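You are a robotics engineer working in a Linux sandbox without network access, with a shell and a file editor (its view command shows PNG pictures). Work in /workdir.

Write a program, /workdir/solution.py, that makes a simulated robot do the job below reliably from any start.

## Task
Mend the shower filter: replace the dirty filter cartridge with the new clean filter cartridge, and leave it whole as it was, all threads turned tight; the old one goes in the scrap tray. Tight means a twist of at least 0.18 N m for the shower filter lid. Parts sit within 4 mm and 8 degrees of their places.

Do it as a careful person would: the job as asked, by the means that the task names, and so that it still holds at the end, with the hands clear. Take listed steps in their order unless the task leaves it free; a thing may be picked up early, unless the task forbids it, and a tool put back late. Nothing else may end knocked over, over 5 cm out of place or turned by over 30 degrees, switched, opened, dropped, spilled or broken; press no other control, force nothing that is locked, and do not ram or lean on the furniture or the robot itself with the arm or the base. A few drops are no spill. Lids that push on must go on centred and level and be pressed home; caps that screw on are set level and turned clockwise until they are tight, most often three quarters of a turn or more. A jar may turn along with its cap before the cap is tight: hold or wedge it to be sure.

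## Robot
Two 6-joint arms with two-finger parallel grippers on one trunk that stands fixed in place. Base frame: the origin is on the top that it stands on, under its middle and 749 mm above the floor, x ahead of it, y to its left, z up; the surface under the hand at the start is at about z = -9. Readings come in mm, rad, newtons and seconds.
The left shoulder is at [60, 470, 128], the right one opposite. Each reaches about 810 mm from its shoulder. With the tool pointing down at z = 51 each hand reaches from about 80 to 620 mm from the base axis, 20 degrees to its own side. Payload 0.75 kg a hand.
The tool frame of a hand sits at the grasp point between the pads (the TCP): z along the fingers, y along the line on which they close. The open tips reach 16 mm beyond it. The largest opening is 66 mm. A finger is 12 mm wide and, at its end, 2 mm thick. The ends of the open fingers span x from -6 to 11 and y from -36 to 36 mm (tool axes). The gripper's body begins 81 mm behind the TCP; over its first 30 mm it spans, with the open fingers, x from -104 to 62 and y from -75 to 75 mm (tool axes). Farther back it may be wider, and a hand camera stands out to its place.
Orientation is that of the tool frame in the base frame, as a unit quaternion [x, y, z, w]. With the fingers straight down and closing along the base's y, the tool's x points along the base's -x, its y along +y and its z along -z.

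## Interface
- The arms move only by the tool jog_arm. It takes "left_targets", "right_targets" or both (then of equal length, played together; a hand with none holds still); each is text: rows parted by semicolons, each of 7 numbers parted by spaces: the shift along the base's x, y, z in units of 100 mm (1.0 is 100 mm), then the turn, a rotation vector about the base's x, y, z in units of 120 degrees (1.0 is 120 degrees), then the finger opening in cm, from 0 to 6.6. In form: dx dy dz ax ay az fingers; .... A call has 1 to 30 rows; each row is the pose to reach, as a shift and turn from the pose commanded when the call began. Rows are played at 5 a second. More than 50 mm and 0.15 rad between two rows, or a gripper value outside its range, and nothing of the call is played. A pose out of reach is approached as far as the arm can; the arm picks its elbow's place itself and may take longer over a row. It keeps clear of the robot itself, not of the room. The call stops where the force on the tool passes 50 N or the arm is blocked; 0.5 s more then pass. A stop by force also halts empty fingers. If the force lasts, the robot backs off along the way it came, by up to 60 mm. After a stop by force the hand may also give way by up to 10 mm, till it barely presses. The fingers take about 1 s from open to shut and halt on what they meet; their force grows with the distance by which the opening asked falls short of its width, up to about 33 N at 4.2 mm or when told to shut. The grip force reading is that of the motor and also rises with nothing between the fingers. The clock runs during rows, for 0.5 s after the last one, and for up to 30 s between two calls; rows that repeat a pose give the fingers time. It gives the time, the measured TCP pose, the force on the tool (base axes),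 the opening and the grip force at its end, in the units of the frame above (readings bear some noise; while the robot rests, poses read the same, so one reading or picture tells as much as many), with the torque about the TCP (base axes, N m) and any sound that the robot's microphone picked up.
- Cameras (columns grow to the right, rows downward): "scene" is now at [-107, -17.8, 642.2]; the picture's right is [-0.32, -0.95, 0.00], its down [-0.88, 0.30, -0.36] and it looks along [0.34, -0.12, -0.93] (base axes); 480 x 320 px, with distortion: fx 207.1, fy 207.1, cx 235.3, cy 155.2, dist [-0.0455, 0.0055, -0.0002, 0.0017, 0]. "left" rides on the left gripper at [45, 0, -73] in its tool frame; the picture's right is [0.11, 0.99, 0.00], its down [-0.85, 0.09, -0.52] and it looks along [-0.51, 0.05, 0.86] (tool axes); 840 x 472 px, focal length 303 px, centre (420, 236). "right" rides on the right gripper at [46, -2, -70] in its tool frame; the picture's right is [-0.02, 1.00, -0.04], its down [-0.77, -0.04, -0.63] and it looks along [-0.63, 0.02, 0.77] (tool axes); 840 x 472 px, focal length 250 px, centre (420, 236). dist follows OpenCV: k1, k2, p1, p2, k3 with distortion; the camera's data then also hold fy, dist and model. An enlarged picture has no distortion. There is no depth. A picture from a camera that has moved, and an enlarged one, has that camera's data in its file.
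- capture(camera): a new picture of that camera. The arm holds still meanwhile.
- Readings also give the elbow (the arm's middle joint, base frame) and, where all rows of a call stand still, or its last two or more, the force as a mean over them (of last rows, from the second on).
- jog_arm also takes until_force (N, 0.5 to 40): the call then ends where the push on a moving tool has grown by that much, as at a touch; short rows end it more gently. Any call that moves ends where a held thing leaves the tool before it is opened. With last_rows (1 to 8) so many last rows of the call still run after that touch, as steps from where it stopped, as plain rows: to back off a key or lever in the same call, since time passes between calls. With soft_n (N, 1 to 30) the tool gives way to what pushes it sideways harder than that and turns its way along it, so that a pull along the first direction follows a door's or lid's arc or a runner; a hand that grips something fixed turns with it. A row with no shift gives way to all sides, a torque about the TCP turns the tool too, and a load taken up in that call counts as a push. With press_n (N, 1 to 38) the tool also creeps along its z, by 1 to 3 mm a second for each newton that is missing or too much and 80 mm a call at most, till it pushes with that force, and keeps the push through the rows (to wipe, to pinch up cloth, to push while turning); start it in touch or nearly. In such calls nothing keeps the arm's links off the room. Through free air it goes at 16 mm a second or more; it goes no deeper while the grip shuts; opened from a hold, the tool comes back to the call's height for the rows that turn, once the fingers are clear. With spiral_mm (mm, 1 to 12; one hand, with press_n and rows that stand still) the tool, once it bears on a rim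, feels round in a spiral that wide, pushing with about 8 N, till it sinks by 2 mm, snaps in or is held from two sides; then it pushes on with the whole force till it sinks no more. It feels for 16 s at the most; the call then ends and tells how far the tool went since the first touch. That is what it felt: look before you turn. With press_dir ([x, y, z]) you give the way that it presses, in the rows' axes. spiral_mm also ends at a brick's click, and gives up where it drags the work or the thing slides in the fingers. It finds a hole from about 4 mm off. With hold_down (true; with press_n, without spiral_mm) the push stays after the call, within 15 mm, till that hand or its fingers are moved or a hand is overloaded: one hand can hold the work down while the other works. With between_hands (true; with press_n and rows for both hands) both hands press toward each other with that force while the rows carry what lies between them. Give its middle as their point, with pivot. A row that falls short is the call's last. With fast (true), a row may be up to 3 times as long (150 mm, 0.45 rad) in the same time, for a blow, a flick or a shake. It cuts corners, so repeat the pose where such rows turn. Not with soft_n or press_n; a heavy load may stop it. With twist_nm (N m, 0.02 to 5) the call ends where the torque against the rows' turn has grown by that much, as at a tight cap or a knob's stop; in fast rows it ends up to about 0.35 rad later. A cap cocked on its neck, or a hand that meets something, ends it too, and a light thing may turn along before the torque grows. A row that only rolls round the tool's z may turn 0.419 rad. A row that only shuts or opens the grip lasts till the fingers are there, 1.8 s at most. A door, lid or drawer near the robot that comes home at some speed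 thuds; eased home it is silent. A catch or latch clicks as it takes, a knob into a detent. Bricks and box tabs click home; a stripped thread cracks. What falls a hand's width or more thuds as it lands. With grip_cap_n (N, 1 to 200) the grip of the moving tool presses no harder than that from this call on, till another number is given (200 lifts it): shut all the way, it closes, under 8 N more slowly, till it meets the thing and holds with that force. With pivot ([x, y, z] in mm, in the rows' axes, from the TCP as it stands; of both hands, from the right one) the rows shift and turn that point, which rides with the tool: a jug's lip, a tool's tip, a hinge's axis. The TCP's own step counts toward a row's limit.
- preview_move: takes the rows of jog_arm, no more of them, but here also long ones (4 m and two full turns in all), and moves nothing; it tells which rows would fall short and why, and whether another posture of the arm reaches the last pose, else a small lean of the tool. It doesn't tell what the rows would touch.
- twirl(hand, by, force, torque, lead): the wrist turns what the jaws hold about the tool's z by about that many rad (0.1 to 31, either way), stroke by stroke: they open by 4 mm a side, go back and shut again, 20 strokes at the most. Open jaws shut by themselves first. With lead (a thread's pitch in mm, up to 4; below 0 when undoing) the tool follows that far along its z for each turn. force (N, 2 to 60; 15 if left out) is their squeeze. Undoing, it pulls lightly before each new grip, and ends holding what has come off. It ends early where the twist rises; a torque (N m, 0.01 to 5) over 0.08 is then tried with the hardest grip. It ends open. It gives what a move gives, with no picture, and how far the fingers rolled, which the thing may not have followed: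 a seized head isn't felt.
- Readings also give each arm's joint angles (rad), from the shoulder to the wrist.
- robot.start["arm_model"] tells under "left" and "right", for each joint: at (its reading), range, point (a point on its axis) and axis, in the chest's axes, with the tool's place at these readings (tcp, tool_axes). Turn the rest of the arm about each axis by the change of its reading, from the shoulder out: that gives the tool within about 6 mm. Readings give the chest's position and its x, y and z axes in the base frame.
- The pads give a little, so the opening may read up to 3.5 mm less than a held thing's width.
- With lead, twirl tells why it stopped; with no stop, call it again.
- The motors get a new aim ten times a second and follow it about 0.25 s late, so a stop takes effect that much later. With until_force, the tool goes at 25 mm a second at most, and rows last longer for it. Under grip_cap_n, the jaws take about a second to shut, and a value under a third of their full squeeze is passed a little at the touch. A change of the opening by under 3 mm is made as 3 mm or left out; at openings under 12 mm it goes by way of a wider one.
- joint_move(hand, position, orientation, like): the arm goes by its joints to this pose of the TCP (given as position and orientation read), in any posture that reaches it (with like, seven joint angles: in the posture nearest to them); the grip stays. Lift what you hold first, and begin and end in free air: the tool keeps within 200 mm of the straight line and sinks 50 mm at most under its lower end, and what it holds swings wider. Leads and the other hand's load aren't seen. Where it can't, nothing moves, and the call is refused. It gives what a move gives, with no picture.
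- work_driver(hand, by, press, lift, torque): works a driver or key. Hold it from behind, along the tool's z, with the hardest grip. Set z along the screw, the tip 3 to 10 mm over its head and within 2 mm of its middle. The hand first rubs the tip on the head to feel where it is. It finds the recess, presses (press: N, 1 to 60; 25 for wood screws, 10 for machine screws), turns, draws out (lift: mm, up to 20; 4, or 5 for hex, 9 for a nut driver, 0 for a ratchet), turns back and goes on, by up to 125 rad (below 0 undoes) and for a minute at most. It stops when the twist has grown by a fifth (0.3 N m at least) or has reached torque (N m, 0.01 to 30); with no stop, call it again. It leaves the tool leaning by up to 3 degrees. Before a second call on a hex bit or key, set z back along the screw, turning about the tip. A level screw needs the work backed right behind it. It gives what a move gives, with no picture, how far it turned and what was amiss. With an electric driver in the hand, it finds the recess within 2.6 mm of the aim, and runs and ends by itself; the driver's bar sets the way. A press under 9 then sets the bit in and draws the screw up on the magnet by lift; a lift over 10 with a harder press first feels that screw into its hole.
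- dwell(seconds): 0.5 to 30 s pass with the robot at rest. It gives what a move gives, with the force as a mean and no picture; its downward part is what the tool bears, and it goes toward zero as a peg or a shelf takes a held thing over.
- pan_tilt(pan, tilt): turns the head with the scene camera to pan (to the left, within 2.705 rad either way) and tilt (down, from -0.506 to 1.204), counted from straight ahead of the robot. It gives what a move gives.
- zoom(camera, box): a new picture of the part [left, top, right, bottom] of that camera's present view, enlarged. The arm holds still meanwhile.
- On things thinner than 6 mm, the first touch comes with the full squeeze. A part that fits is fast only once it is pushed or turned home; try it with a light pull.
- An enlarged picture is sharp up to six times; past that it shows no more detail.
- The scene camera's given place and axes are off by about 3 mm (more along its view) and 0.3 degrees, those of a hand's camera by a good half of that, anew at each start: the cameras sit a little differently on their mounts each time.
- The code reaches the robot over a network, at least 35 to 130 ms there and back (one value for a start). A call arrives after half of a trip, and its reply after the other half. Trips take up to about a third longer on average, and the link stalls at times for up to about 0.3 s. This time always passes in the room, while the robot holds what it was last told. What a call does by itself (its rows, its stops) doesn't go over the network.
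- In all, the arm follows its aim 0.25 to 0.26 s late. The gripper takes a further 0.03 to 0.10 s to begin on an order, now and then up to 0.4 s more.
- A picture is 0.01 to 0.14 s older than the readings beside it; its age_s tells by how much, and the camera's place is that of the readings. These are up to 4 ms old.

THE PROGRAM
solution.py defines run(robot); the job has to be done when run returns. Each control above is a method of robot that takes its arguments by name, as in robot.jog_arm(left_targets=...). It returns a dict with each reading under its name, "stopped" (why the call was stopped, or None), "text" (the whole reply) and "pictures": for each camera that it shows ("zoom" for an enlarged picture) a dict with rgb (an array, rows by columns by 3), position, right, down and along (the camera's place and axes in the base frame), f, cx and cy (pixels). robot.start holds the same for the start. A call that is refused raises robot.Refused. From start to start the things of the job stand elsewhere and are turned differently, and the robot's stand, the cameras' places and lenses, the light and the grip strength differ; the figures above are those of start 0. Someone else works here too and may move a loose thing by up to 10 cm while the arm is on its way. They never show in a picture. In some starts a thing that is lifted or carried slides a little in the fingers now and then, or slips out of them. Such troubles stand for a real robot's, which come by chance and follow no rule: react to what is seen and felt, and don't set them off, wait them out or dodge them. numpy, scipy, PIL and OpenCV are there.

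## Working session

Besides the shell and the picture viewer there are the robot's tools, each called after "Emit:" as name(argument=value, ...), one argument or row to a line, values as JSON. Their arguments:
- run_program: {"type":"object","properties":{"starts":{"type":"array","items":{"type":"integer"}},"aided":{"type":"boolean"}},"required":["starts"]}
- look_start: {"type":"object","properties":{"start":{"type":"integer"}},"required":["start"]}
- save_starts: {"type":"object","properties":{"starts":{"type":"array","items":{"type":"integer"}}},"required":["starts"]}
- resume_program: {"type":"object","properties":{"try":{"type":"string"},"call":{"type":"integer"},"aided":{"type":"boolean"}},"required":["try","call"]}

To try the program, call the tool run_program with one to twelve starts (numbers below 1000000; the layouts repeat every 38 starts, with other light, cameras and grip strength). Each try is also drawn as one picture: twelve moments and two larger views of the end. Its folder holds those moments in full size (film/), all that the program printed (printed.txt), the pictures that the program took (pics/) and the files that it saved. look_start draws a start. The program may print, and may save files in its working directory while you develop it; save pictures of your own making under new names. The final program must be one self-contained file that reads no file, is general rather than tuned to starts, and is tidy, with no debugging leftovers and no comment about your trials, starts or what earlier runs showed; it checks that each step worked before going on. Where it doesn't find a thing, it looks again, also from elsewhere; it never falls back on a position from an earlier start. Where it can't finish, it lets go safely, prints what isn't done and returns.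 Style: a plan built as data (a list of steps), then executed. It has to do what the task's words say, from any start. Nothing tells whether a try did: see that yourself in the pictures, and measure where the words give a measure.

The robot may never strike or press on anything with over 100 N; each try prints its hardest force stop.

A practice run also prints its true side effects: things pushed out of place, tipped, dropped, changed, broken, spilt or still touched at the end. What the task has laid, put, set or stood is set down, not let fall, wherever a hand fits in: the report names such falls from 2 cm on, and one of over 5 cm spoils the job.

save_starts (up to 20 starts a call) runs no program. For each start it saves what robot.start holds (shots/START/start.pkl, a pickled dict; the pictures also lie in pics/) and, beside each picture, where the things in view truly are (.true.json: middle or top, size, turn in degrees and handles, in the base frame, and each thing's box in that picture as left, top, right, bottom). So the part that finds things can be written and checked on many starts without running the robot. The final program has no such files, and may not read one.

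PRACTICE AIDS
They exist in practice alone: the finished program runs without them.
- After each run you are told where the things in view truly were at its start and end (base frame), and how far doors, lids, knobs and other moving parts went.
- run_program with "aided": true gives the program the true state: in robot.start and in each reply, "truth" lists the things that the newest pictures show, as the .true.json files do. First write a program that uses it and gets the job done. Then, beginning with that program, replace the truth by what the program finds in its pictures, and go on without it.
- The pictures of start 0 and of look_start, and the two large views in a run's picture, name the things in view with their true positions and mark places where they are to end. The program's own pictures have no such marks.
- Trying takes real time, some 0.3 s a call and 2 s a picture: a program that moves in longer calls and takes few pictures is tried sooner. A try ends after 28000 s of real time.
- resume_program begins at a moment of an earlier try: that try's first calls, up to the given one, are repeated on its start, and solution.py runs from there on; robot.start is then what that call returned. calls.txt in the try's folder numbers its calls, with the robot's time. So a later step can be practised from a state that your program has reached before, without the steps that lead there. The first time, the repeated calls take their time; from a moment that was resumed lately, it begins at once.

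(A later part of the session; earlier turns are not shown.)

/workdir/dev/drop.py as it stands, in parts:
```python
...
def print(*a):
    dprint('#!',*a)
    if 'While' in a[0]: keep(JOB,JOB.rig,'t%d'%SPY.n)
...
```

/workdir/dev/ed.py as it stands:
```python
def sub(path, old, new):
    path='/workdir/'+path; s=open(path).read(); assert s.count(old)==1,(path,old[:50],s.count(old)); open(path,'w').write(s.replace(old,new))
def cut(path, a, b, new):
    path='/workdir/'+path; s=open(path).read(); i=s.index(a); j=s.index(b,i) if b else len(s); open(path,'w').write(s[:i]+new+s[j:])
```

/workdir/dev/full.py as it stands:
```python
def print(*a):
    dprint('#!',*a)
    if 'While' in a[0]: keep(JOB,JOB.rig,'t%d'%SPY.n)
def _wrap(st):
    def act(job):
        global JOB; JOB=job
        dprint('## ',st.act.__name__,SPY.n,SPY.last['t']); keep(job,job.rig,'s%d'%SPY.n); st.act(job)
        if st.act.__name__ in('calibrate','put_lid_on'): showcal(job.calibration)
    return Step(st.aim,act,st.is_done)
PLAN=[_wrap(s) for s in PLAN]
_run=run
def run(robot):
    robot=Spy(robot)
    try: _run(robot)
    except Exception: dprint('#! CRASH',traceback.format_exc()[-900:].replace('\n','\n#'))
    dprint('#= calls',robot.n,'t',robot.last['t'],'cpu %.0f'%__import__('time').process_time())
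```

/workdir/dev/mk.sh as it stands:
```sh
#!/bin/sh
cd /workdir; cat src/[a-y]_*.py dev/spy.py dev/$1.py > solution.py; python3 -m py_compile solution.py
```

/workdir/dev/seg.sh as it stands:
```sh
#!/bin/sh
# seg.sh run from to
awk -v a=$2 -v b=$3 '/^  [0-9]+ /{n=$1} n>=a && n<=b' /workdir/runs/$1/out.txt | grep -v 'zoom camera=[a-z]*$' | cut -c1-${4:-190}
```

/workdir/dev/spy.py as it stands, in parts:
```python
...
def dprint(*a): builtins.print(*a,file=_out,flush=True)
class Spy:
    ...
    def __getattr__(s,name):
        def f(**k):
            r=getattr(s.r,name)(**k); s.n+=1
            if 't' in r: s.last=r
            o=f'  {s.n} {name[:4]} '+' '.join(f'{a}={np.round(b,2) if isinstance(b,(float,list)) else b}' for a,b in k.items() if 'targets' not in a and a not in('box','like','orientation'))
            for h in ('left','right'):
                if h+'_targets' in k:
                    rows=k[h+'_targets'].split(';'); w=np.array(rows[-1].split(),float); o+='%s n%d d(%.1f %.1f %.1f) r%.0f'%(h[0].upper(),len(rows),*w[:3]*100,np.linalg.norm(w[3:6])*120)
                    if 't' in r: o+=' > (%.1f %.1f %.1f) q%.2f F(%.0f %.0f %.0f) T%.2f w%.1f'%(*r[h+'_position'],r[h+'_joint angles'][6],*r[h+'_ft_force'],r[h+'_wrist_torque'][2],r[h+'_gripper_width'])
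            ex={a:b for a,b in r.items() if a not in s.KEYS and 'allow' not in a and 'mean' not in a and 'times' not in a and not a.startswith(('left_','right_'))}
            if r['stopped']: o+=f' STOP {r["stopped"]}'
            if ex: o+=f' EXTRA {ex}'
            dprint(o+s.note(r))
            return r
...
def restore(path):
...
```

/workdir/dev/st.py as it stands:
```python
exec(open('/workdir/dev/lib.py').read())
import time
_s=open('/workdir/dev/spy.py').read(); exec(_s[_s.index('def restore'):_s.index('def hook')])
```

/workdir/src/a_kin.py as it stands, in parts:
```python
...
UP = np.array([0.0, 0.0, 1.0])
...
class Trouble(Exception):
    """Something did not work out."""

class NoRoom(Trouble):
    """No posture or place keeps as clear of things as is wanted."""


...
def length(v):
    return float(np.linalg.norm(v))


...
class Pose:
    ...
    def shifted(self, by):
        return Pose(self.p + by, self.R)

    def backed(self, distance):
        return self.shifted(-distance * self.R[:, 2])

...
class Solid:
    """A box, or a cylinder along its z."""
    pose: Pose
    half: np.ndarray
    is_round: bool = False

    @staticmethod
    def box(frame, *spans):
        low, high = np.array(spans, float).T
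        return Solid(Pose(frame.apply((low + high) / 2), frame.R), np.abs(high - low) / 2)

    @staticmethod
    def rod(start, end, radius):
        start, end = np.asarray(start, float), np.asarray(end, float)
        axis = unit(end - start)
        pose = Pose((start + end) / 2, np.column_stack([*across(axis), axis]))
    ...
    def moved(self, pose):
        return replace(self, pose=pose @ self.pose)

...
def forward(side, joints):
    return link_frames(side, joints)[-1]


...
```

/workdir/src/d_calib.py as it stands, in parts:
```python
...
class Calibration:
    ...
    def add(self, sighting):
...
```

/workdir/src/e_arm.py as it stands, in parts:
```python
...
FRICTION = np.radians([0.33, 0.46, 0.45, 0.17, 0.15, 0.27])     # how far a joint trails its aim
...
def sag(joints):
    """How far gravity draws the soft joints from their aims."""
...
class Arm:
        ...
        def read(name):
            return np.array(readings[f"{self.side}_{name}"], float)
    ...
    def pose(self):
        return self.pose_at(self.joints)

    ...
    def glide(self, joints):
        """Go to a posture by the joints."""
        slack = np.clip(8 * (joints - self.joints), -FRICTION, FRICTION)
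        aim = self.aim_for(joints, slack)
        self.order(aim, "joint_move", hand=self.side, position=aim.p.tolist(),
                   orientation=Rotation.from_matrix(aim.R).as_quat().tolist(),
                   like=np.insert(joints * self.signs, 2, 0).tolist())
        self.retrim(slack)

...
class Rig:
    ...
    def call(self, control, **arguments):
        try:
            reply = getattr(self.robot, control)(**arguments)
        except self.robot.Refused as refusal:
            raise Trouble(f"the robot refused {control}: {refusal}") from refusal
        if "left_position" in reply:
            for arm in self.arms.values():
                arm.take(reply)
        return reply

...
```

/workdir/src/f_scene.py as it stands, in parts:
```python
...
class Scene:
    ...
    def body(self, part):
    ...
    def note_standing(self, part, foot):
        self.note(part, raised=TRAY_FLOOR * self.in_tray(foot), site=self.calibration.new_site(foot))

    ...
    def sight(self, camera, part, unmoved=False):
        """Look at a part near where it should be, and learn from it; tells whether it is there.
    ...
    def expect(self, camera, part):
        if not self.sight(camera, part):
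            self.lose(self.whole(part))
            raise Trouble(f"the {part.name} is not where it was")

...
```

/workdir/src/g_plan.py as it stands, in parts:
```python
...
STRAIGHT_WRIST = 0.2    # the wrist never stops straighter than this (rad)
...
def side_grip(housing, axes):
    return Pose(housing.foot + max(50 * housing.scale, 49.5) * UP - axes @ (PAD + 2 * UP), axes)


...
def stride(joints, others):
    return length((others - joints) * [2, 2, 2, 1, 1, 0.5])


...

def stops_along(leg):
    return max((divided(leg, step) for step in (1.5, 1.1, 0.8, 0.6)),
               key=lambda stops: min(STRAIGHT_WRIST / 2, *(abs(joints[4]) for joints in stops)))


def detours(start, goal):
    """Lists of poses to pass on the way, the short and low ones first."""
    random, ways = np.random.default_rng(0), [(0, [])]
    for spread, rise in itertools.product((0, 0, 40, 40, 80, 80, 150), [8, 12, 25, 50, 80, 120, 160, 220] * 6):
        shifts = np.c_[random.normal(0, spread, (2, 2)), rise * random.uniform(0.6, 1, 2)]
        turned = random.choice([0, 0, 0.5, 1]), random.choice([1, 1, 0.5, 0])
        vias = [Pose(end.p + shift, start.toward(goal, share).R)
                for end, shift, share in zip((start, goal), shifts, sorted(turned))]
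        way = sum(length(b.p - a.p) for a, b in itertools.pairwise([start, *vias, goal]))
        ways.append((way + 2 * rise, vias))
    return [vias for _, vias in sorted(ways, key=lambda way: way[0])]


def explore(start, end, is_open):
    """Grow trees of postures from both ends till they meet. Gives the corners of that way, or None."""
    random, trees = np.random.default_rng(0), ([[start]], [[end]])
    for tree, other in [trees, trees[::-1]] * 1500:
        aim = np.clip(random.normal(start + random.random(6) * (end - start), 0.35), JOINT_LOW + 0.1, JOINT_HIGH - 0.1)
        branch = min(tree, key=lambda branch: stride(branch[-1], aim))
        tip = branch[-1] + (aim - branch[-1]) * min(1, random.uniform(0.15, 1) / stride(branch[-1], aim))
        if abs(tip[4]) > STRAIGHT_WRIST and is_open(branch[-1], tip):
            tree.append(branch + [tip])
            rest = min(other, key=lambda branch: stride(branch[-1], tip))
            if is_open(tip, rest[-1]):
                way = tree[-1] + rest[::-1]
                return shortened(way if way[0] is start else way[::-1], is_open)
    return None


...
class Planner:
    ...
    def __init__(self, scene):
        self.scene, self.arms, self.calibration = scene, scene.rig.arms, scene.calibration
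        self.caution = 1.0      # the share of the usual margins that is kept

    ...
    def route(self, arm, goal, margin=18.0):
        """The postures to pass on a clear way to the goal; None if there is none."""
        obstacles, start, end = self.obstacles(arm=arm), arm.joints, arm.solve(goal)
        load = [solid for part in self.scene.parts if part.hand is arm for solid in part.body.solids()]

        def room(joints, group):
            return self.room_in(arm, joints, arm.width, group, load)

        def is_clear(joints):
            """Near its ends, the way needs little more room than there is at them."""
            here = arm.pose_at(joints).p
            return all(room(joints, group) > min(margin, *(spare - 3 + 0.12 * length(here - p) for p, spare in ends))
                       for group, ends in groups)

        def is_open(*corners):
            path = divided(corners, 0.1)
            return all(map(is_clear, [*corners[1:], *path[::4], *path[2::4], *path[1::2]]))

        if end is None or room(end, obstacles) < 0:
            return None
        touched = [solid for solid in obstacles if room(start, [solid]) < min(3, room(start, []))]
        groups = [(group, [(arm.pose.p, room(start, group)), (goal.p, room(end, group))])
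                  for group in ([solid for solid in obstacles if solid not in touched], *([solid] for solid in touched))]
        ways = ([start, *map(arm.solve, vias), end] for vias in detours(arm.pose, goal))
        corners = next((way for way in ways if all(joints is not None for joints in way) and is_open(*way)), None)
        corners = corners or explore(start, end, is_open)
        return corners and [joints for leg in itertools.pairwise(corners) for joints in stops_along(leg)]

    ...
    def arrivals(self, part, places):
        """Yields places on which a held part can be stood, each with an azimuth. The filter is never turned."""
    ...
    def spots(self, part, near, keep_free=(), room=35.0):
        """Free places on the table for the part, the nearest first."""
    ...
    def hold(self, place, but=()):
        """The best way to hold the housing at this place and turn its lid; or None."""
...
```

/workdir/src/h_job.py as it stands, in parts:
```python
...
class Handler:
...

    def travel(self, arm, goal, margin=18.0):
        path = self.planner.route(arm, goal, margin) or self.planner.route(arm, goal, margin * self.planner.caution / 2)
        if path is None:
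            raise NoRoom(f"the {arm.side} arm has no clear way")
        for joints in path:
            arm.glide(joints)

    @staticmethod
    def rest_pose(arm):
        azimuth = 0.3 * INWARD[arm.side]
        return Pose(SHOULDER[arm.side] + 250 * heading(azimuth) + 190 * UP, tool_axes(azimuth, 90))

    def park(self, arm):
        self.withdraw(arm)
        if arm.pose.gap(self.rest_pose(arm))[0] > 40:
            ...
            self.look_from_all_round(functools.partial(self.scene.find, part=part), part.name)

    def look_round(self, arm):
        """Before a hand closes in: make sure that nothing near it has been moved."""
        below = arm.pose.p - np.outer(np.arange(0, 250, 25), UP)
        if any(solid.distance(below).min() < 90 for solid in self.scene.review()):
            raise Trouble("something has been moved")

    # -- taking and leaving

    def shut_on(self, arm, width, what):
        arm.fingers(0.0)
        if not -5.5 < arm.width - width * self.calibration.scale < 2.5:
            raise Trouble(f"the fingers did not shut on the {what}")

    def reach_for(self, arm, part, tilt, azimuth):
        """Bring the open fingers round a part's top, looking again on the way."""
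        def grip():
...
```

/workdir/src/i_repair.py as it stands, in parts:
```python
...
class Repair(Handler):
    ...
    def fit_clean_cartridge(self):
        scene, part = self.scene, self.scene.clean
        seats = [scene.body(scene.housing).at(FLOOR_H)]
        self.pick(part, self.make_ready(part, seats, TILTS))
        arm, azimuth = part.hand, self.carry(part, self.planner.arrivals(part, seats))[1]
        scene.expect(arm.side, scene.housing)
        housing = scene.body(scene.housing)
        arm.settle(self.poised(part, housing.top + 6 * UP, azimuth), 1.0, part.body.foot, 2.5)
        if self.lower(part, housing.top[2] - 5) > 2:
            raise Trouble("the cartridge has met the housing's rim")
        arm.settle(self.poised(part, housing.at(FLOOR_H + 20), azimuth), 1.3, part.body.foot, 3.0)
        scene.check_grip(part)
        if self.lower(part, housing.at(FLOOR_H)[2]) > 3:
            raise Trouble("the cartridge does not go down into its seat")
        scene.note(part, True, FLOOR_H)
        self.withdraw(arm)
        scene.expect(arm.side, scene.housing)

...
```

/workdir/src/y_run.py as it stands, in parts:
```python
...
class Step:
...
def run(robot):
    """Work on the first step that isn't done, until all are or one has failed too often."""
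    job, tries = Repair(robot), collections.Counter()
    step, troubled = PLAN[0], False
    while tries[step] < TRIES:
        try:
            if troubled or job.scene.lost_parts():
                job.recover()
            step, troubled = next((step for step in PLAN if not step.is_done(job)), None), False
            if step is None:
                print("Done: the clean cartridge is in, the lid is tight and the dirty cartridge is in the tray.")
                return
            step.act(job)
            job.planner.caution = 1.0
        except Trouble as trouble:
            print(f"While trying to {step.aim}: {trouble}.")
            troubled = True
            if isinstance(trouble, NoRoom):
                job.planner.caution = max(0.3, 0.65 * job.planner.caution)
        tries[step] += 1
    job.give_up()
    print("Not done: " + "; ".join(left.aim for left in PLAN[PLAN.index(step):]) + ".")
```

```bash
cd /workdir && cat > /tmp/e7.py <<'EOF'
import sys; sys.path.insert(0,'dev')
from ed import *
sub('src/h_job.py','''    # -- taking and leaving
''','''    def look_past_load(self, arm, part):
        """Look at a part under the hand, from the side if it is hidden from above."""
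        if not self.scene.sight(arm.side, part):
            over = arm.pose
            asides = (over.shifted(over.R @ (0, sideways, -125) * [1, 1, 0]) for sideways in (-55, 55, 0))
            self.travel(arm, next((pose for pose in asides if self.planner.route(arm, pose)), over))
            self.scene.expect(arm.side, part)
            self.travel(arm, over)

    # -- taking and leaving
''')
sub('src/i_repair.py','''self.planner.arrivals(part, seats))[1]
        scene.expect(arm.side, scene.housing)
''','''self.planner.arrivals(part, seats))[1]
        self.look_past_load(arm, scene.housing)
''')
EOF
python3 /tmp/e7.py; dev/mk.sh full
```

```text
(no output)
```

Emit:
run_program(
  starts=[56,62,63,64,65,66,67,68,69,70,71,72],
  aided=true,
)

```text
start 56: the program ran to its end; ended at 577 s after 478 calls; force stops 0; side effects: none; picture: runs/048_start56/film.png
truly, at the start (base frame, mm): shower filter housing middle [8.0, 162.0, 31.0], turned 135.0 degrees; clean filter cartridge middle [0.0, 321.0, 40.0], turned -19.0 degrees; shower filter lid middle [8.0, 162.0, 95.0], turned -176.0 degrees; scrap tray top [135.0, -98.0, -3.0], turned 105.0 degrees
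truly, at the end (base frame, mm): shower filter housing middle [10.0, 162.0, 31.0], turned 136.0 degrees; clean filter cartridge middle [9.0, 162.0, 54.0], turned 78.0 degrees; shower filter lid middle [10.0, 162.0, 93.0], turned 68.0 degrees; dirty filter cartridge middle [149.0, -82.0, 44.0], turned 130.0 degrees; scrap tray top [135.0, -98.0, -3.0], turned 105.0 degrees

start 62: the program ran to its end; ended at 518 s after 430 calls; force stops 0; side effects: none; picture: runs/048_start62/film.png
truly, at the start (base frame, mm): shower filter housing middle [80.0, 67.0, 31.0], turned 85.0 degrees; clean filter cartridge middle [312.0, 125.0, 39.0], turned 10.0 degrees; shower filter lid middle [80.0, 67.0, 92.0], turned 85.0 degrees; scrap tray top [150.0, -122.0, -4.0], turned -6.0 degrees; scrap tray middle [150.0, -122.0, 6.0], turned -6.0 degrees
truly, at the end (base frame, mm): shower filter housing middle [80.0, 68.0, 31.0], turned 81.0 degrees; clean filter cartridge middle [80.0, 69.0, 53.0], turned -42.0 degrees; shower filter lid middle [80.0, 68.0, 92.0], turned 71.0 degrees; dirty filter cartridge middle [149.0, -122.0, 43.0], turned 72.0 degrees; scrap tray top [150.0, -121.0, -4.0], turned -6.0 degrees; scrap tray middle [150.0, -121.0, 6.0], turned -6.0 degrees

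start 63: the program ran to its end; ended at 484 s after 387 calls; force stops 0; side effects: none; picture: runs/048_start63/film.png
truly, at the start (base frame, mm): shower filter housing middle [117.0, -181.0, 39.0], turned -170.0 degrees; clean filter cartridge middle [152.0, -98.0, 47.0], turned 3.0 degrees; shower filter lid middle [117.0, -181.0, 102.0], turned -69.0 degrees; scrap tray top [142.0, 149.0, 3.0], turned -83.0 degrees; leaflet middle [426.0, -101.0, 142.0], turned -78.0 degrees
truly, at the end (base frame, mm): shower filter housing middle [117.0, -185.0, 39.0], turned -169.0 degrees; clean filter cartridge middle [117.0, -185.0, 61.0], turned 12.0 degrees; shower filter lid middle [117.0, -185.0, 101.0], turned -145.0 degrees; dirty filter cartridge middle [134.0, 134.0, 51.0], turned -82.0 degrees; leaflet middle [426.0, -101.0, 142.0], turned -78.0 degrees; scrap tray middle [142.0, 149.0, 14.0], turned -83.0 degrees

start 64: the program ran to its end; ended at 438 s after 349 calls; force stops 0; side effects: none; picture: runs/048_start64/film.png
truly, at the start (base frame, mm): shower filter housing middle [215.0, -162.0, 33.0], turned -170.0 degrees; clean filter cartridge middle [165.0, 37.0, 41.0], turned -2.0 degrees; shower filter lid middle [215.0, -162.0, 95.0], turned -170.0 degrees; dirty filter cartridge middle [215.0, -162.0, 55.0], turned -170.0 degrees; scrap tray top [82.0, 272.0, -2.0], turned -79.0 degrees; leaflet middle [458.0, 57.0, 135.0], turned -89.0 degrees; scrap tray middle [82.0, 272.0, 9.0], turned -79.0 degrees
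truly, at the end (base frame, mm): shower filter housing middle [220.0, -168.0, 33.0], turned -170.0 degrees; clean filter cartridge middle [220.0, -168.0, 55.0], turned -18.0 degrees; shower filter lid middle [220.0, -168.0, 95.0], turned 102.0 degrees; dirty filter cartridge middle [71.0, 281.0, 45.0], turned 42.0 degrees; scrap tray top [82.0, 272.0, -2.0], turned -79.0 degrees; scrap tray middle [82.0, 272.0, 9.0], turned -79.0 degrees; leaflet middle [458.0, 57.0, 135.0], turned -89.0 degrees

start 65: the program ran to its end; ended at 603 s after 489 calls; force stops 0; side effects: none; picture: runs/048_start65/film.png
truly, at the start (base frame, mm): shower filter housing middle [84.0, 72.0, 31.0], turned -41.0 degrees; clean filter cartridge middle [109.0, -40.0, 39.0], turned -82.0 degrees; shower filter lid middle [84.0, 72.0, 89.0], turned -41.0 degrees; scrap tray top [41.0, 251.0, -1.0], turned -75.0 degrees; leaflet middle [342.0, 26.0, 120.0], turned -91.0 degrees; scrap tray middle [41.0, 251.0, 11.0], turned -75.0 degrees
truly, at the end (base frame, mm): shower filter housing middle [85.0, 70.0, 31.0], turned -40.0 degrees; clean filter cartridge middle [85.0, 70.0, 52.0], turned -141.0 degrees; shower filter lid middle [85.0, 70.0, 89.0], turned 53.0 degrees; dirty filter cartridge middle [43.0, 251.0, 43.0], turned 162.0 degrees; scrap tray top [41.0, 251.0, -1.0], turned -75.0 degrees; scrap tray middle [41.0, 251.0, 11.0], turned -75.0 degrees; leaflet middle [342.0, 26.0, 120.0], turned -91.0 degrees

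start 66: the program ran to its end; ended at 482 s after 401 calls; force stops 0; side effects: none; picture: runs/048_start66/film.png
truly, at the start (base frame, mm): shower filter housing middle [42.0, 98.0, 34.0], turned 127.0 degrees; clean filter cartridge middle [124.0, 0.0, 43.0], turned 148.0 degrees; shower filter lid middle [42.0, 98.0, 95.0], turned -53.0 degrees; scrap tray top [49.0, -159.0, 1.0], turned 88.0 degrees
truly, at the end (base frame, mm): shower filter housing middle [42.0, 98.0, 34.0], turned 126.0 degrees; clean filter cartridge middle [42.0, 97.0, 56.0], turned 147.0 degrees; shower filter lid middle [42.0, 98.0, 94.0], turned 18.0 degrees; dirty filter cartridge middle [51.0, -163.0, 47.0], turned 160.0 degrees; scrap tray top [49.0, -159.0, 1.0], turned 88.0 degrees

start 67: the program ran to its end; ended at 433 s after 350 calls; force stops 0; side effects: none; picture: runs/048_start67/film.png
truly, at the start (base frame, mm): shower filter housing middle [113.0, 106.0, 31.0], turned 120.0 degrees; clean filter cartridge middle [134.0, 230.0, 40.0], turned -53.0 degrees; shower filter lid middle [113.0, 106.0, 98.0], turned 114.0 degrees; dirty filter cartridge middle [113.0, 106.0, 54.0], turned 120.0 degrees; scrap tray top [93.0, -166.0, -5.0], turned 78.0 degrees
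truly, at the end (base frame, mm): shower filter housing middle [116.0, 111.0, 31.0], turned 118.0 degrees; clean filter cartridge middle [116.0, 110.0, 54.0], turned 37.0 degrees; shower filter lid middle [116.0, 111.0, 96.0], turned -56.0 degrees; dirty filter cartridge middle [97.0, -165.0, 44.0], turned 56.0 degrees; scrap tray top [93.0, -166.0, -5.0], turned 78.0 degrees; scrap tray middle [93.0, -166.0, 6.0], turned 78.0 degrees

start 68: the program ran to its end; ended at 428 s after 341 calls; force stops 0; side effects: none; picture: runs/048_start68/film.png
truly, at the start (base frame, mm): shower filter housing middle [168.0, 85.0, 34.0], turned 92.0 degrees; clean filter cartridge middle [89.0, 123.0, 43.0], turned 8.0 degrees; shower filter lid middle [168.0, 85.0, 100.0], turned 92.0 degrees; dirty filter cartridge middle [168.0, 85.0, 58.0], turned 92.0 degrees; scrap tray top [107.0, -151.0, -3.0], turned 107.0 degrees; scrap tray middle [107.0, -151.0, 7.0], turned 107.0 degrees
truly, at the end (base frame, mm): shower filter housing middle [169.0, 93.0, 34.0], turned 91.0 degrees; clean filter cartridge middle [169.0, 92.0, 58.0], turned 29.0 degrees; shower filter lid middle [169.0, 93.0, 100.0], turned -62.0 degrees; dirty filter cartridge middle [114.0, -139.0, 47.0], turned 81.0 degrees; scrap tray top [107.0, -154.0, -3.0], turned 107.0 degrees; scrap tray middle [107.0, -154.0, 7.0], turned 107.0 degrees

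start 69: the program ran to its end; ended at 404 s after 319 calls; force stops 0; side effects: none; picture: runs/048_start69/film.png
truly, at the start (base frame, mm): shower filter housing middle [111.0, 95.0, 36.0], turned 94.0 degrees; clean filter cartridge middle [28.0, 173.0, 45.0], turned -82.0 degrees; shower filter lid middle [111.0, 95.0, 103.0], turned -28.0 degrees; scrap tray top [128.0, -118.0, 0.0], turned 93.0 degrees
truly, at the end (base frame, mm): shower filter housing middle [113.0, 104.0, 36.0], turned 95.0 degrees; clean filter cartridge middle [113.0, 105.0, 60.0], turned -68.0 degrees; shower filter lid middle [113.0, 104.0, 102.0], turned 123.0 degrees; dirty filter cartridge middle [127.0, -117.0, 49.0], turned 88.0 degrees; scrap tray top [128.0, -118.0, 0.0], turned 93.0 degrees

start 70: the program ran to its end; ended at 503 s after 396 calls; force stops 0; side effects: none; picture: runs/048_start70/film.png
truly, at the start (base frame, mm): shower filter housing middle [194.0, -55.0, 30.0], turned -30.0 degrees; clean filter cartridge middle [99.0, -64.0, 38.0], turned 34.0 degrees; shower filter lid middle [194.0, -55.0, 91.0], turned 146.0 degrees; dirty filter cartridge middle [194.0, -55.0, 52.0], turned -30.0 degrees; scrap tray top [51.0, 183.0, -4.0], turned 110.0 degrees; leaflet middle [439.0, 107.0, 115.0], turned -92.0 degrees; scrap tray middle [51.0, 183.0, 6.0], turned 110.0 degrees
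truly, at the end (base frame, mm): shower filter housing middle [190.0, -59.0, 30.0], turned -32.0 degrees; clean filter cartridge middle [191.0, -59.0, 52.0], turned 4.0 degrees; shower filter lid middle [190.0, -59.0, 91.0], turned 130.0 degrees; dirty filter cartridge middle [51.0, 184.0, 42.0], turned -45.0 degrees; scrap tray top [51.0, 183.0, -4.0], turned 110.0 degrees; leaflet middle [439.0, 107.0, 115.0], turned -92.0 degrees

start 71: the program ran to its end; ended at 430 s after 337 calls; force stops 0; side effects: none; picture: runs/048_start71/film.png
truly, at the start (base frame, mm): shower filter housing middle [143.0, 55.0, 34.0], turned 53.0 degrees; clean filter cartridge middle [100.0, 198.0, 43.0], turned -178.0 degrees; shower filter lid middle [143.0, 55.0, 102.0], turned -160.0 degrees; dirty filter cartridge middle [143.0, 55.0, 59.0], turned 53.0 degrees; scrap tray top [47.0, -173.0, -4.0], turned 89.0 degrees; scrap tray middle [47.0, -173.0, 8.0], turned 89.0 degrees
truly, at the end (base frame, mm): shower filter housing middle [144.0, 60.0, 34.0], turned 52.0 degrees; clean filter cartridge middle [143.0, 60.0, 59.0], turned -175.0 degrees; shower filter lid middle [144.0, 60.0, 102.0], turned 96.0 degrees; dirty filter cartridge middle [44.0, -173.0, 48.0], turned 65.0 degrees

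start 72: the program ran to its end; ended at 462 s after 378 calls; force stops 0; side effects: none; picture: runs/048_start72/film.png
truly, at the start (base frame, mm): shower filter housing middle [64.0, 187.0, 38.0], turned 126.0 degrees; clean filter cartridge middle [203.0, 55.0, 46.0], turned 79.0 degrees; shower filter lid middle [64.0, 187.0, 101.0], turned -73.0 degrees; scrap tray top [0.0, -178.0, 2.0], turned 90.0 degrees
truly, at the end (base frame, mm): shower filter housing middle [67.0, 193.0, 38.0], turned 122.0 degrees; clean filter cartridge middle [66.0, 193.0, 60.0], turned 61.0 degrees; shower filter lid middle [67.0, 193.0, 100.0], turned -41.0 degrees; dirty filter cartridge middle [-9.0, -187.0, 50.0], turned 159.0 degrees; scrap tray top [-3.0, -182.0, 2.0], turned 90.0 degrees
```

```bash
cd /workdir && python3 dev/rep.py 048 | uniq -f1 | cut -c1-200
```

```text
048_start56 nosee20 filL0 r2.4 STUCK pl-0.6 dirL0 cleL30 nosee262 
   !278 no arm can move the lid. lidL0 T0.48 pl-1.0 filL0 DONE 478 t 576.4 cpu 84
048_start62 filL0 l4.2 STUCK pl-0.8 dirR0 cleL0 l3.9 lidR0 T0.38 pl-1.0 filL0 DONE 430 t 516.7 cpu 83
048_start63 cleR0 l5.4 pl-0.8 dirR15 cleR0 
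   !245 the robot refused joint_move: it found no way there; nothing moved. 
   !257 the robot refused joint_move: it found no way there; nothing moved. lidR0 T0.42 pl-1.9 DONE 382 t 483.3 cpu 94
048_start64 l5.4 STUCK pl-0.9 dirL30 cleR0 lidR0 T0.37 pl-1.2 DONE 349 t 437.3 cpu 70
048_start65 filL0 l3.9 STUCK pl-0.3 dirL15 cleR0 lidR0 nosee294 
   !294 the lid is not where it was. lidR15 lidR0 T0.39 pl-1.1 filL0 DONE 489 t 601.9 cpu 104
048_start66 filL0 r5.4 STUCK pl-0.8 dirL30 cleL0 lidL0 T0.60 pl-0.8 filL0 DONE 401 t 481.3 cpu 78
048_start67 r5.4 pl-0.7 dirR15 cleL15 lidL0 T0.44 pl-0.9 DONE 350 t 432.1 cpu 66
048_start68 r5.4 STUCK pl-1.0 dirL15 cleL0 lidL0 T0.49 pl-1.2 DONE 341 t 427.4 cpu 71
048_start69 r5.4 pl-0.3 dirL15 cleL0 lidL0 T0.51 pl-1.1 DONE 319 t 403.2 cpu 65
048_start70 l5.4 STUCK 
   X150 {'stopped in row 8 (right hand)': 'the held thing left the tool; the commanded pose is now the measu 
   !150 the right arm was held up: stopped in row 8 (right hand): the held thing left the tool; the commanded pose is  
   !151 the lid has left the fingers. pl-0.7 dirL0 cleR0 lidR0 T0.49 pl-1.2 DONE 396 t 501.8 cpu 80
048_start71 r5.4 pl-0.4 dirR0 cleL0 lidL0 T0.36 pl-1.6 DONE 337 t 428.9 cpu 64
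048_start72 cleL0 r5.4 STUCK pl-0.8 dirL45 cleL0 lidL0 T0.42 pl0.1 DONE 378 t 460.9 cpu 72
```

```bash
cd /workdir && dev/seg.sh 048_start63 241 275 130 | grep -v "review\|sight" | sed 's/While trying to//; s/hand=//; s/position=//'; grep -n "efus" runs/048_start63/calls.txt | head
```

```text
  241 join right [ 150.7 -141.6  160.7]
  242 join right [ 285.  -230.1  254.3]
  243 join right [ 336.6 -376.7  339.6]
  244 join right [ 299.9 -393.7  326.6]
  245 join left [453.8 211.  359.6]
#!  set the lid level on its thread: the robot refused joint_move: it found no way there; nothing moved.
  246 join left [297.1 397.4 331.6]
##  put_lid_on 247 303.0
# hold left range 5.4
  248 join left [454.1 211.6 351.7]
#!  set the lid level on its thread: the robot refused joint_move: it found no way there; nothing moved.
  249 join left [297.3 397.2 331.4]
##  put_lid_on 250 308.7
# hold left range 5.4
  251 join left [454.5 211.4 351. ]
#!  set the lid level on its thread: the robot refused joint_move: it found no way there; nothing moved.
  252 join left [297.6 397.5 331.1]
##  put_lid_on 253 314.4
# hold left range 5.4
  254 join left [454.9 211.9 350.7]
#!  set the lid level on its thread: the robot refused joint_move: it found no way there; nothing moved.
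  255 join left [297.9 397.6 331.2]
##  put_lid_on 256 320.1
# hold left range 5.4
  257 join left [455.2 211.9 350.9]
#!  set the lid level on its thread: the robot refused joint_move: it found no way there; nothing moved.
  258 join left [297.6 397.6 331.1]
##  put_lid_on 259 325.8
# hold left range 5.4
  260 join left [454.9 211.6 349.6]
  261 join left [322.  -37.5 432.4]
  262 join left [ 135.7 -137.6  112. ]
  265 jog_ L n7 d(0.0 -6.9 -25.9) r1 > (137.2 -139.4 73.5) q0.71 F(-2 9 5) T0.03 w66.0
  267 jog_ L n8 d(-15.4 -36.9 -8.9) r0 > (122.9 -176.2 64.8) q0.76 F(-3 11 4) T-0.05 w66.0
  268 jog_ L n2 d(-0.0 -0.5 0.4) r0 > (123.2 -176.8 64.2) q0.76 F(-2 11 4) T-0.13 w66.0
  269 jog_ L n2 d(-1.2 1.1 7.1) r0 > (122.1 -177.0 63.3) q0.77 F(1 -1 -4) T0.01 w66.0
  270 jog_ L n3 d(0.0 0.0 0.0) r0 > (120.9 -177.5 64.3) q0.76 F(-1 3 0) T0.18 w51.2 | housi 116,-184,39 y-170 t0 | clean 116,-184,
  271 jog_ L n2 d(2.8 -1.3 -8.6) r0 > (121.1 -177.7 64.3) q0.75 F(-2 12 7) T0.00 w51.2 | housi 116,-185,39 y-170 t0
  272 capt camera=left
  273 jog_ R n3 d(0.0 0.0 0.0) r0 > (301.8 -392.2 322.1) q0.06 F(7 3 5) T-0.08 w39.5
  274 join right [ 310.6 -375.3  382.2]
  275 join right [ 285.5 -187.2  259.8]
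```

```bash
cd /workdir && cat > /tmp/q.py <<'EOF'
exec(open('/workdir/dev/st.py').read())
for n in (247,259):
    J=restore(f'runs/048_start63/s{n}.pkl'); S=J.scene; P=J.planner
    h=P.hold(S.body(S.housing).foot); arm=h.holder
    r=P.route(arm,side_grip(S.body(S.housing),h.axes).backed(45).shifted(30*UP))
    q=arm.joints
    for j in r:
        slack=np.clip(8*(j-q),-FRICTION,FRICTION); a=j+slack-sag(j)+arm.trim
        print(n,a,forward('left',a).p,np.array([forward('left',x).p[2] for x in np.linspace(q,j,6)]).round()); q=j
EOF
python3 /tmp/q.py
```

```text
247 [-0.67 -0.15  1.6   0.29  0.79 -0.42] [454.05 211.55 351.73] [324. 319. 319. 324. 334. 348.]
247 [-1.05  0.05  1.6   0.59 -0.26 -0.8 ] [321.06 -37.72 427.94] [348. 364. 380. 397. 411. 422.]
247 [-1.24  0.6   1.67  1.07 -0.79 -0.8 ] [ 134.82 -137.49  111.43] [422. 365. 303. 238. 171. 105.]
259 [-0.67 -0.14  1.6   0.29  0.79 -0.42] [454.95 211.57 349.64] [323. 317. 317. 322. 332. 346.]
259 [-1.04  0.06  1.6   0.59 -0.26 -0.8 ] [321.94 -38.05 426.85] [346. 362. 379. 395. 410. 421.]
259 [-1.24  0.6   1.67  1.07 -0.79 -0.8 ] [ 135.24 -137.68  111.01] [421. 364. 302. 237. 171. 105.]
```

```bash
cd /workdir && cat > /tmp/e8.py <<'EOF'
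import sys; sys.path.insert(0,'dev')
from ed import *
sub('src/a_kin.py','''class NoRoom(Trouble):''','''class Refusal(Trouble):
    """The robot has refused a call; nothing has moved."""


class NoRoom(Trouble):''')
sub('src/e_arm.py','''raise Trouble(f"the robot refused''','''raise Refusal(f"the robot refused''')
cut('src/g_plan.py','def stops_along(','''    for spread, rise in''','''def stops_along(start, end, random):
    """Postures that part a leg into short hops, with the wrist well bent in each."""
    count = 1 + int(stride(start, end) / 1.3)
    shares = (np.arange(1, count) + random.uniform(-0.3, 0.3, (8, count - 1))) / count
    choices = start + shares[..., None] * (end - start)
    return [*max(choices, key=lambda stops: np.abs(stops[:, 4]).min(initial=2 * STRAIGHT_WRIST)), end]


def detours(start, goal, random):
    """Lists of poses to pass on the way, the short and low ones first."""
    ways = [(0, [])]
''')
sub('src/g_plan.py','def explore(start, end, is_open):','def explore(start, end, is_open, random):')
sub('src/g_plan.py','''    random, trees = np.random.default_rng(0), ([[start]], [[end]])''','''    trees = [[start]], [[end]]''')
sub('src/g_plan.py','''detours(arm.pose, goal))''','''detours(arm.pose, goal, self.random))''')
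sub('src/g_plan.py','''corners or explore(start, end, is_open)''','''corners or explore(start, end, is_open, self.random)''')
sub('src/g_plan.py','''in stops_along(leg)]''','''in stops_along(*leg, self.random)]''')
sub('src/g_plan.py','''        self.caution = 1.0 ''','''        self.random = np.random.default_rng(0)
        self.caution = 1.0 ''')
cut('src/h_job.py','    def travel(','    @staticmethod\n    def rest_pose','''    def travel(self, arm, goal, margin=18.0):
        """Go to a pose by a clear way, and by another one if the robot refuses that."""
        planner = self.planner
        for _ in range(5):
            path = planner.route(arm, goal, margin) or planner.route(arm, goal, margin * planner.caution / 2)
            if path is None:
                break
            with contextlib.suppress(Refusal):
                for joints in path:
                    arm.glide(joints)
                return
        raise NoRoom(f"the {arm.side} arm has no clear way")

''')
sub('dev/spy.py','''            r=getattr(s.r,name)(**k); s.n+=1
''','''            try: r=getattr(s.r,name)(**k); s.n+=1
            except s.Refused as e: s.n+=1; dprint('#! REFUSED',s.n,np.round(k.get('like',0),1)); raise
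''')
EOF
python3 /tmp/e8.py; dev/mk.sh full; cat > /tmp/q.py <<'EOF'
exec(open('/workdir/dev/st.py').read())
J=restore(f'runs/048_start63/s247.pkl'); S=J.scene; P=J.planner; P.random=np.random.default_rng(0)
h=P.hold(S.body(S.housing).foot); arm=h.holder
for i in range(3): print(np.array(P.route(arm,side_grip(S.body(S.housing),h.axes).backed(45).shifted(30*UP)))[:,4], len(P.route(arm,arm.pose.shifted(5*UP))))
EOF
python3 /tmp/q.py
```

```text
[ 1.16  0.67 -0.26 -0.78] 1
[ 1.42  0.85 -0.16 -0.7  -0.78] 1
[ 1.43  0.85  0.41 -0.32 -0.53 -0.78] 1
```

Emit:
run_program(
  starts=[63,73,74,75],
  aided=true,
)

```text
start 63: the program ran to its end; ended at 460 s after 371 calls; force stops 0; side effects: none; picture: runs/049_start63/film.png
truly, at the start (base frame, mm): shower filter housing middle [117.0, -181.0, 39.0], turned -170.0 degrees; clean filter cartridge middle [152.0, -98.0, 47.0], turned 3.0 degrees; shower filter lid middle [117.0, -181.0, 102.0], turned -69.0 degrees; scrap tray top [142.0, 149.0, 3.0], turned -83.0 degrees; leaflet middle [426.0, -101.0, 142.0], turned -78.0 degrees
truly, at the end (base frame, mm): shower filter housing middle [120.0, -187.0, 39.0], turned -170.0 degrees; clean filter cartridge middle [120.0, -186.0, 61.0], turned 11.0 degrees; shower filter lid middle [120.0, -187.0, 101.0], turned -145.0 degrees; dirty filter cartridge middle [137.0, 139.0, 51.0], turned -84.0 degrees; leaflet middle [426.0, -101.0, 142.0], turned -78.0 degrees; scrap tray middle [142.0, 149.0, 14.0], turned -83.0 degrees

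start 73: the program ran to its end; ended at 626 s after 541 calls; force stops 0; side effects: none; picture: runs/049_start73/film.png
truly, at the start (base frame, mm): shower filter housing middle [101.0, -2.0, 36.0], turned 46.0 degrees; clean filter cartridge middle [248.0, 82.0, 45.0], turned -85.0 degrees; shower filter lid middle [101.0, -2.0, 99.0], turned 98.0 degrees; scrap tray top [77.0, -259.0, 1.0], turned 80.0 degrees; scrap tray middle [77.0, -259.0, 11.0], turned 80.0 degrees
truly, at the end (base frame, mm): shower filter housing middle [103.0, -2.0, 36.0], turned 48.0 degrees; clean filter cartridge middle [103.0, -3.0, 59.0], turned -44.0 degrees; shower filter lid middle [103.0, -2.0, 99.0], turned 70.0 degrees; dirty filter cartridge middle [89.0, -241.0, 49.0], turned -157.0 degrees; scrap tray top [77.0, -259.0, 1.0], turned 80.0 degrees; scrap tray middle [77.0, -259.0, 11.0], turned 80.0 degrees

start 74: the program ran to its end; ended at 529 s after 436 calls; force stops 0; side effects: none; picture: runs/049_start74/film.png
truly, at the start (base frame, mm): shower filter housing middle [126.0, -4.0, 37.0], turned -144.0 degrees; clean filter cartridge middle [10.0, -106.0, 46.0], turned 72.0 degrees; shower filter lid middle [126.0, -4.0, 99.0], turned 68.0 degrees; scrap tray top [122.0, 194.0, 4.0], turned -95.0 degrees; leaflet middle [363.0, -88.0, 122.0], turned -79.0 degrees; scrap tray middle [122.0, 194.0, 14.0], turned -95.0 degrees
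truly, at the end (base frame, mm): shower filter housing middle [122.0, 0.0, 37.0], turned -144.0 degrees; clean filter cartridge middle [122.0, 0.0, 59.0], turned -105.0 degrees; shower filter lid middle [122.0, 0.0, 97.0], turned -145.0 degrees; dirty filter cartridge middle [123.0, 196.0, 49.0], turned -137.0 degrees; scrap tray top [123.0, 191.0, 4.0], turned -95.0 degrees; leaflet middle [363.0, -88.0, 122.0], turned -79.0 degrees; scrap tray middle [123.0, 191.0, 14.0], turned -95.0 degrees

start 75: the program ran to its end; ended at 505 s after 404 calls; force stops 0; side effects: none; picture: runs/049_start75/film.png
truly, at the start (base frame, mm): shower filter housing middle [86.0, 81.0, 32.0], turned -10.0 degrees; clean filter cartridge middle [159.0, -116.0, 40.0], turned 111.0 degrees; shower filter lid middle [86.0, 81.0, 95.0], turned -142.0 degrees; scrap tray top [143.0, 273.0, -3.0], turned -80.0 degrees; scrap tray middle [143.0, 273.0, 8.0], turned -80.0 degrees; leaflet middle [395.0, 32.0, 124.0], turned -106.0 degrees
truly, at the end (base frame, mm): shower filter housing middle [86.0, 80.0, 32.0], turned -13.0 degrees; clean filter cartridge middle [86.0, 80.0, 54.0], turned 120.0 degrees; shower filter lid middle [86.0, 80.0, 94.0], turned -125.0 degrees; dirty filter cartridge middle [139.0, 279.0, 44.0], turned -75.0 degrees; scrap tray top [143.0, 273.0, -3.0], turned -80.0 degrees; scrap tray middle [143.0, 273.0, 8.0], turned -80.0 degrees
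```

```bash
cd /workdir && python3 dev/rep.py 049 | uniq -f1 | cut -c1-200
```

```text
049_start63 cleR0 l5.4 pl-0.8 dirR15 cleR0 lidR0 T0.37 pl-2.4 DONE 371 t 459.1 cpu 85
049_start73 r1.8 STUCK STUCK STUCK pl-0.3 dirR15 cleL0 lidL0 T0.25 W0.37 pl-0.4 DONE 541 t 625.3 cpu 68
049_start74 r3.9 pl-0.3 dirL0 cleR0 lidL0 nosee255 MOVED 
   !260 something has been moved. lidL45 lidL0 T0.34 pl-0.8 DONE 436 t 528.4 cpu 90
049_start75 filL0 r5.4 STUCK pl-0.4 dirL30 cleR15 lidL0 T0.39 pl-0.6 filL0 DONE 404 t 503.6 cpu 83
```

```bash
cd /workdir && cat > dev/fake_.py <<'EOF'
FAKED=set(); RNG=np.random.default_rng(5)
def fake(J,part,tag):
    if tag in FAKED or part.fitted: return
    FAKED.add(tag); S=J.scene; foot=S.body(part).foot
    c=[s for s in J.planner.spots(part,foot,room=20) if 30<length(s-foot)<95]
    if c: s=c[RNG.integers(len(c))]; dprint('#! FAKE',tag,(s-foot)[:2].round()); S.note_standing(part,s)
def _fk(st):
    def act(job):
        n=st.act.__name__; S=job.scene
        if n=='calibrate': fake(job,S.housing,'cal')
        if n=='take_lid_off': fake(job,S.housing,'hold')
        if n=='fit_clean_cartridge': fake(job,S.clean,'clean') if 'clean' not in FAKED else fake(job,S.housing,'empty')
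        if n=='scrap_dirty_cartridge' and 'tray' not in FAKED:
            FAKED.add('tray'); d=np.array([60,-20*np.sign(S.tray.pose.p[1]),0.]); dprint('#! FAKE tray'); S.tray=S.tray.moved(Pose(d,np.eye(3)))
        st.act(job)
    act.__name__=st.act.__name__
    return Step(st.aim,act,st.is_done)
PLAN=[_fk(s) for s in PLAN]
EOF
cat dev/fake_.py dev/full.py > dev/fake.py; dev/mk.sh fake
```

```text
(no output)
```

Emit:
run_program(
  starts=[1,3,8,12],
  aided=true,
)

```text
start 1: the program ran to its end; ended at 514 s after 449 calls; force stops 0; side effects: none; picture: runs/050_start1/film.png
truly, at the start (base frame, mm): shower filter housing middle [200.0, 39.0, 41.0], turned 75.0 degrees; clean filter cartridge middle [222.0, 189.0, 50.0], turned 126.0 degrees; shower filter lid middle [200.0, 39.0, 108.0], turned -173.0 degrees; dirty filter cartridge middle [200.0, 39.0, 65.0], turned 75.0 degrees; scrap tray top [88.0, -157.0, 3.0], turned 80.0 degrees; scrap tray middle [88.0, -157.0, 13.0], turned 80.0 degrees
truly, at the end (base frame, mm): shower filter housing middle [234.0, 110.0, 29.0], turned 150.0 degrees; clean filter cartridge middle [199.0, 38.0, 50.0], turned 101.0 degrees; shower filter lid middle [136.0, 112.0, 37.0], turned -180.0 degrees; dirty filter cartridge middle [89.0, -156.0, 54.0], turned 86.0 degrees; scrap tray top [89.0, -150.0, 3.0], turned 79.0 degrees

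start 3: the program ran to its end; ended at 274 s after 248 calls; force stops 0; side effects: none; picture: runs/050_start3/film.png
truly, at the start (base frame, mm): shower filter housing middle [257.0, -142.0, 35.0], turned -94.0 degrees; clean filter cartridge middle [167.0, -198.0, 44.0], turned -93.0 degrees; shower filter lid middle [257.0, -142.0, 96.0], turned -94.0 degrees; dirty filter cartridge middle [257.0, -142.0, 57.0], turned -94.0 degrees; scrap tray top [101.0, 179.0, 1.0], turned -88.0 degrees; leaflet middle [524.0, -117.0, 130.0], turned -82.0 degrees
truly, at the end (base frame, mm): shower filter housing middle [184.0, -170.0, 24.0], turned -66.0 degrees; clean filter cartridge middle [84.0, -320.0, 15.0], turned 92.0 degrees; shower filter lid middle [128.0, -195.0, 24.0], turned -66.0 degrees; dirty filter cartridge middle [163.0, -179.0, 21.0], turned -65.0 degrees; scrap tray top [101.0, 179.0, 1.0], turned -88.0 degrees; scrap tray middle [101.0, 179.0, 12.0], turned -88.0 degrees; leaflet middle [524.0, -117.0, 130.0], turned -82.0 degrees

start 8: the program ran to its end; ended at 309 s after 235 calls; force stops 0; side effects: sf scrap was pushed out of place; picture: runs/050_start8/film.png
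truly, at the start (base frame, mm): shower filter housing middle [199.0, -115.0, 31.0], turned -141.0 degrees; clean filter cartridge middle [107.0, -126.0, 39.0], turned -108.0 degrees; shower filter lid middle [199.0, -115.0, 90.0], turned 30.0 degrees; dirty filter cartridge middle [199.0, -115.0, 52.0], turned -141.0 degrees; scrap tray top [48.0, 158.0, -2.0], turned -90.0 degrees; leaflet middle [422.0, -152.0, 122.0], turned -87.0 degrees
truly, at the end (base frame, mm): shower filter housing middle [199.0, -119.0, 31.0], turned -140.0 degrees; clean filter cartridge middle [107.0, -126.0, 39.0], turned -108.0 degrees; shower filter lid middle [206.0, -208.0, 27.0], turned 27.0 degrees; dirty filter cartridge middle [235.0, 157.0, 11.0], turned -90.0 degrees; scrap tray top [100.0, 175.0, -2.0], turned -90.0 degrees; leaflet middle [422.0, -152.0, 122.0], turned -87.0 degrees; scrap tray middle [100.0, 175.0, 10.0], turned -90.0 degrees

start 12: the program ran to its end; ended at 514 s after 424 calls; force stops 0; side effects: none; picture: runs/050_start12/film.png
truly, at the start (base frame, mm): shower filter housing middle [132.0, 137.0, 32.0], turned 74.0 degrees; clean filter cartridge middle [238.0, 145.0, 41.0], turned -79.0 degrees; shower filter lid middle [132.0, 137.0, 96.0], turned 74.0 degrees; dirty filter cartridge middle [132.0, 137.0, 55.0], turned 74.0 degrees; scrap tray top [189.0, -146.0, -4.0], turned 88.0 degrees; scrap tray middle [189.0, -146.0, 6.0], turned 88.0 degrees
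truly, at the end (base frame, mm): shower filter housing middle [134.0, 146.0, 32.0], turned 74.0 degrees; clean filter cartridge middle [135.0, 146.0, 55.0], turned -98.0 degrees; shower filter lid middle [134.0, 146.0, 96.0], turned 92.0 degrees; dirty filter cartridge middle [184.0, -133.0, 45.0], turned 54.0 degrees; scrap tray top [189.0, -146.0, -4.0], turned 88.0 degrees; scrap tray middle [189.0, -146.0, 6.0], turned 88.0 degrees
```

```bash
cd /workdir && python3 dev/rep.py 050 | uniq -f1 | cut -c1-200
```

```text
050_start1 
   #! FAKE cal [-48.  59.] nosee20 MOVED 
   #! FAKE hold [-83.   4.] l3.9 nosee81 MOVED 
   !86 something has been moved. r5.4 STUCK pl-1.1 
   #! FAKE tray dirR0 MOVED 
   !229 the right hand does not come to its place. dirR0 
   #! FAKE clean [ 3. 33.] cleL0 nosee284 
   !284 the clean cartridge is not where it was. 
   #! FAKE empty [-47. -70.] cleL0 nosee298 MOVED nosee333 
   !333 the filter is not where it was. NOFIND NOFIND NOFIND NOFIND NOFIND NOFIND 
   !354 the filter is not to be seen. NOFIND NOFIND NOFIND NOFIND NOFIND NOFIND 
   !449 the filter is not to be seen. 
   #! Not done: seat the clean cartridge in the housing; set th 449 t 511.8 cpu 155
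050_start3 
   #! FAKE cal [55. 54.] nosee19 MOVED 
   #! FAKE hold [  2. -89.] l5.4 nosee76 NOFIND nosee80 MOVED 
   !89 something has been moved. NOFIND NOFIND NOFIND NOFIND NOFIND NOFIND 
   !114 the filter is not to be seen. NOFIND NOFIND NOFIND NOFIND NOFIND NOFIND 
   !248 the filter is not to be seen. 
   #! Not done: unscrew the lid and stand it aside; put the dir 248 t 270.9 cpu 165
050_start8 
   #! FAKE cal [79. -5.] nosee24 MOVED 
   #! FAKE hold [-47.  67.] l5.4 nosee81 MOVED 
   !86 something has been moved. STUCK pl-0.7 
   #! FAKE tray dirR15 MOVED 
   !221 the right hand does not come to its place. MOVED 
   !228 something has been moved. 
   !228 the right arm cannot reach that far. 
   #! Not done: put the dirty cartridge in the scrap tray; seat 235 t 309.0 cpu 62
050_start12 
   #! FAKE cal [-32.  71.] nosee20 MOVED 
   #! FAKE hold [ 3. 88.] 
   !73 no arm can move the filter. nosee75 MOVED r5.4 STUCK pl-0.7 
   #! FAKE tray dirL15 MOVED 
   !195 there is no way to put the dirty cartridge down as it is held. dirL15 
   #! FAKE clean [-30.  10.] cleL0 nosee251 
   !251 the clean cartridge is not where it was. 
   #! FAKE empty [-84.  -6.] cleL0 nosee263 MOVED 
   !268 something has been moved. cleL0 lidL0 T0.36 pl-0.6 
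   !409 no arm can move the filter. 
   #! Not done: stand the filter back where it was; clear the h 424 t 508.9 cpu 97
```

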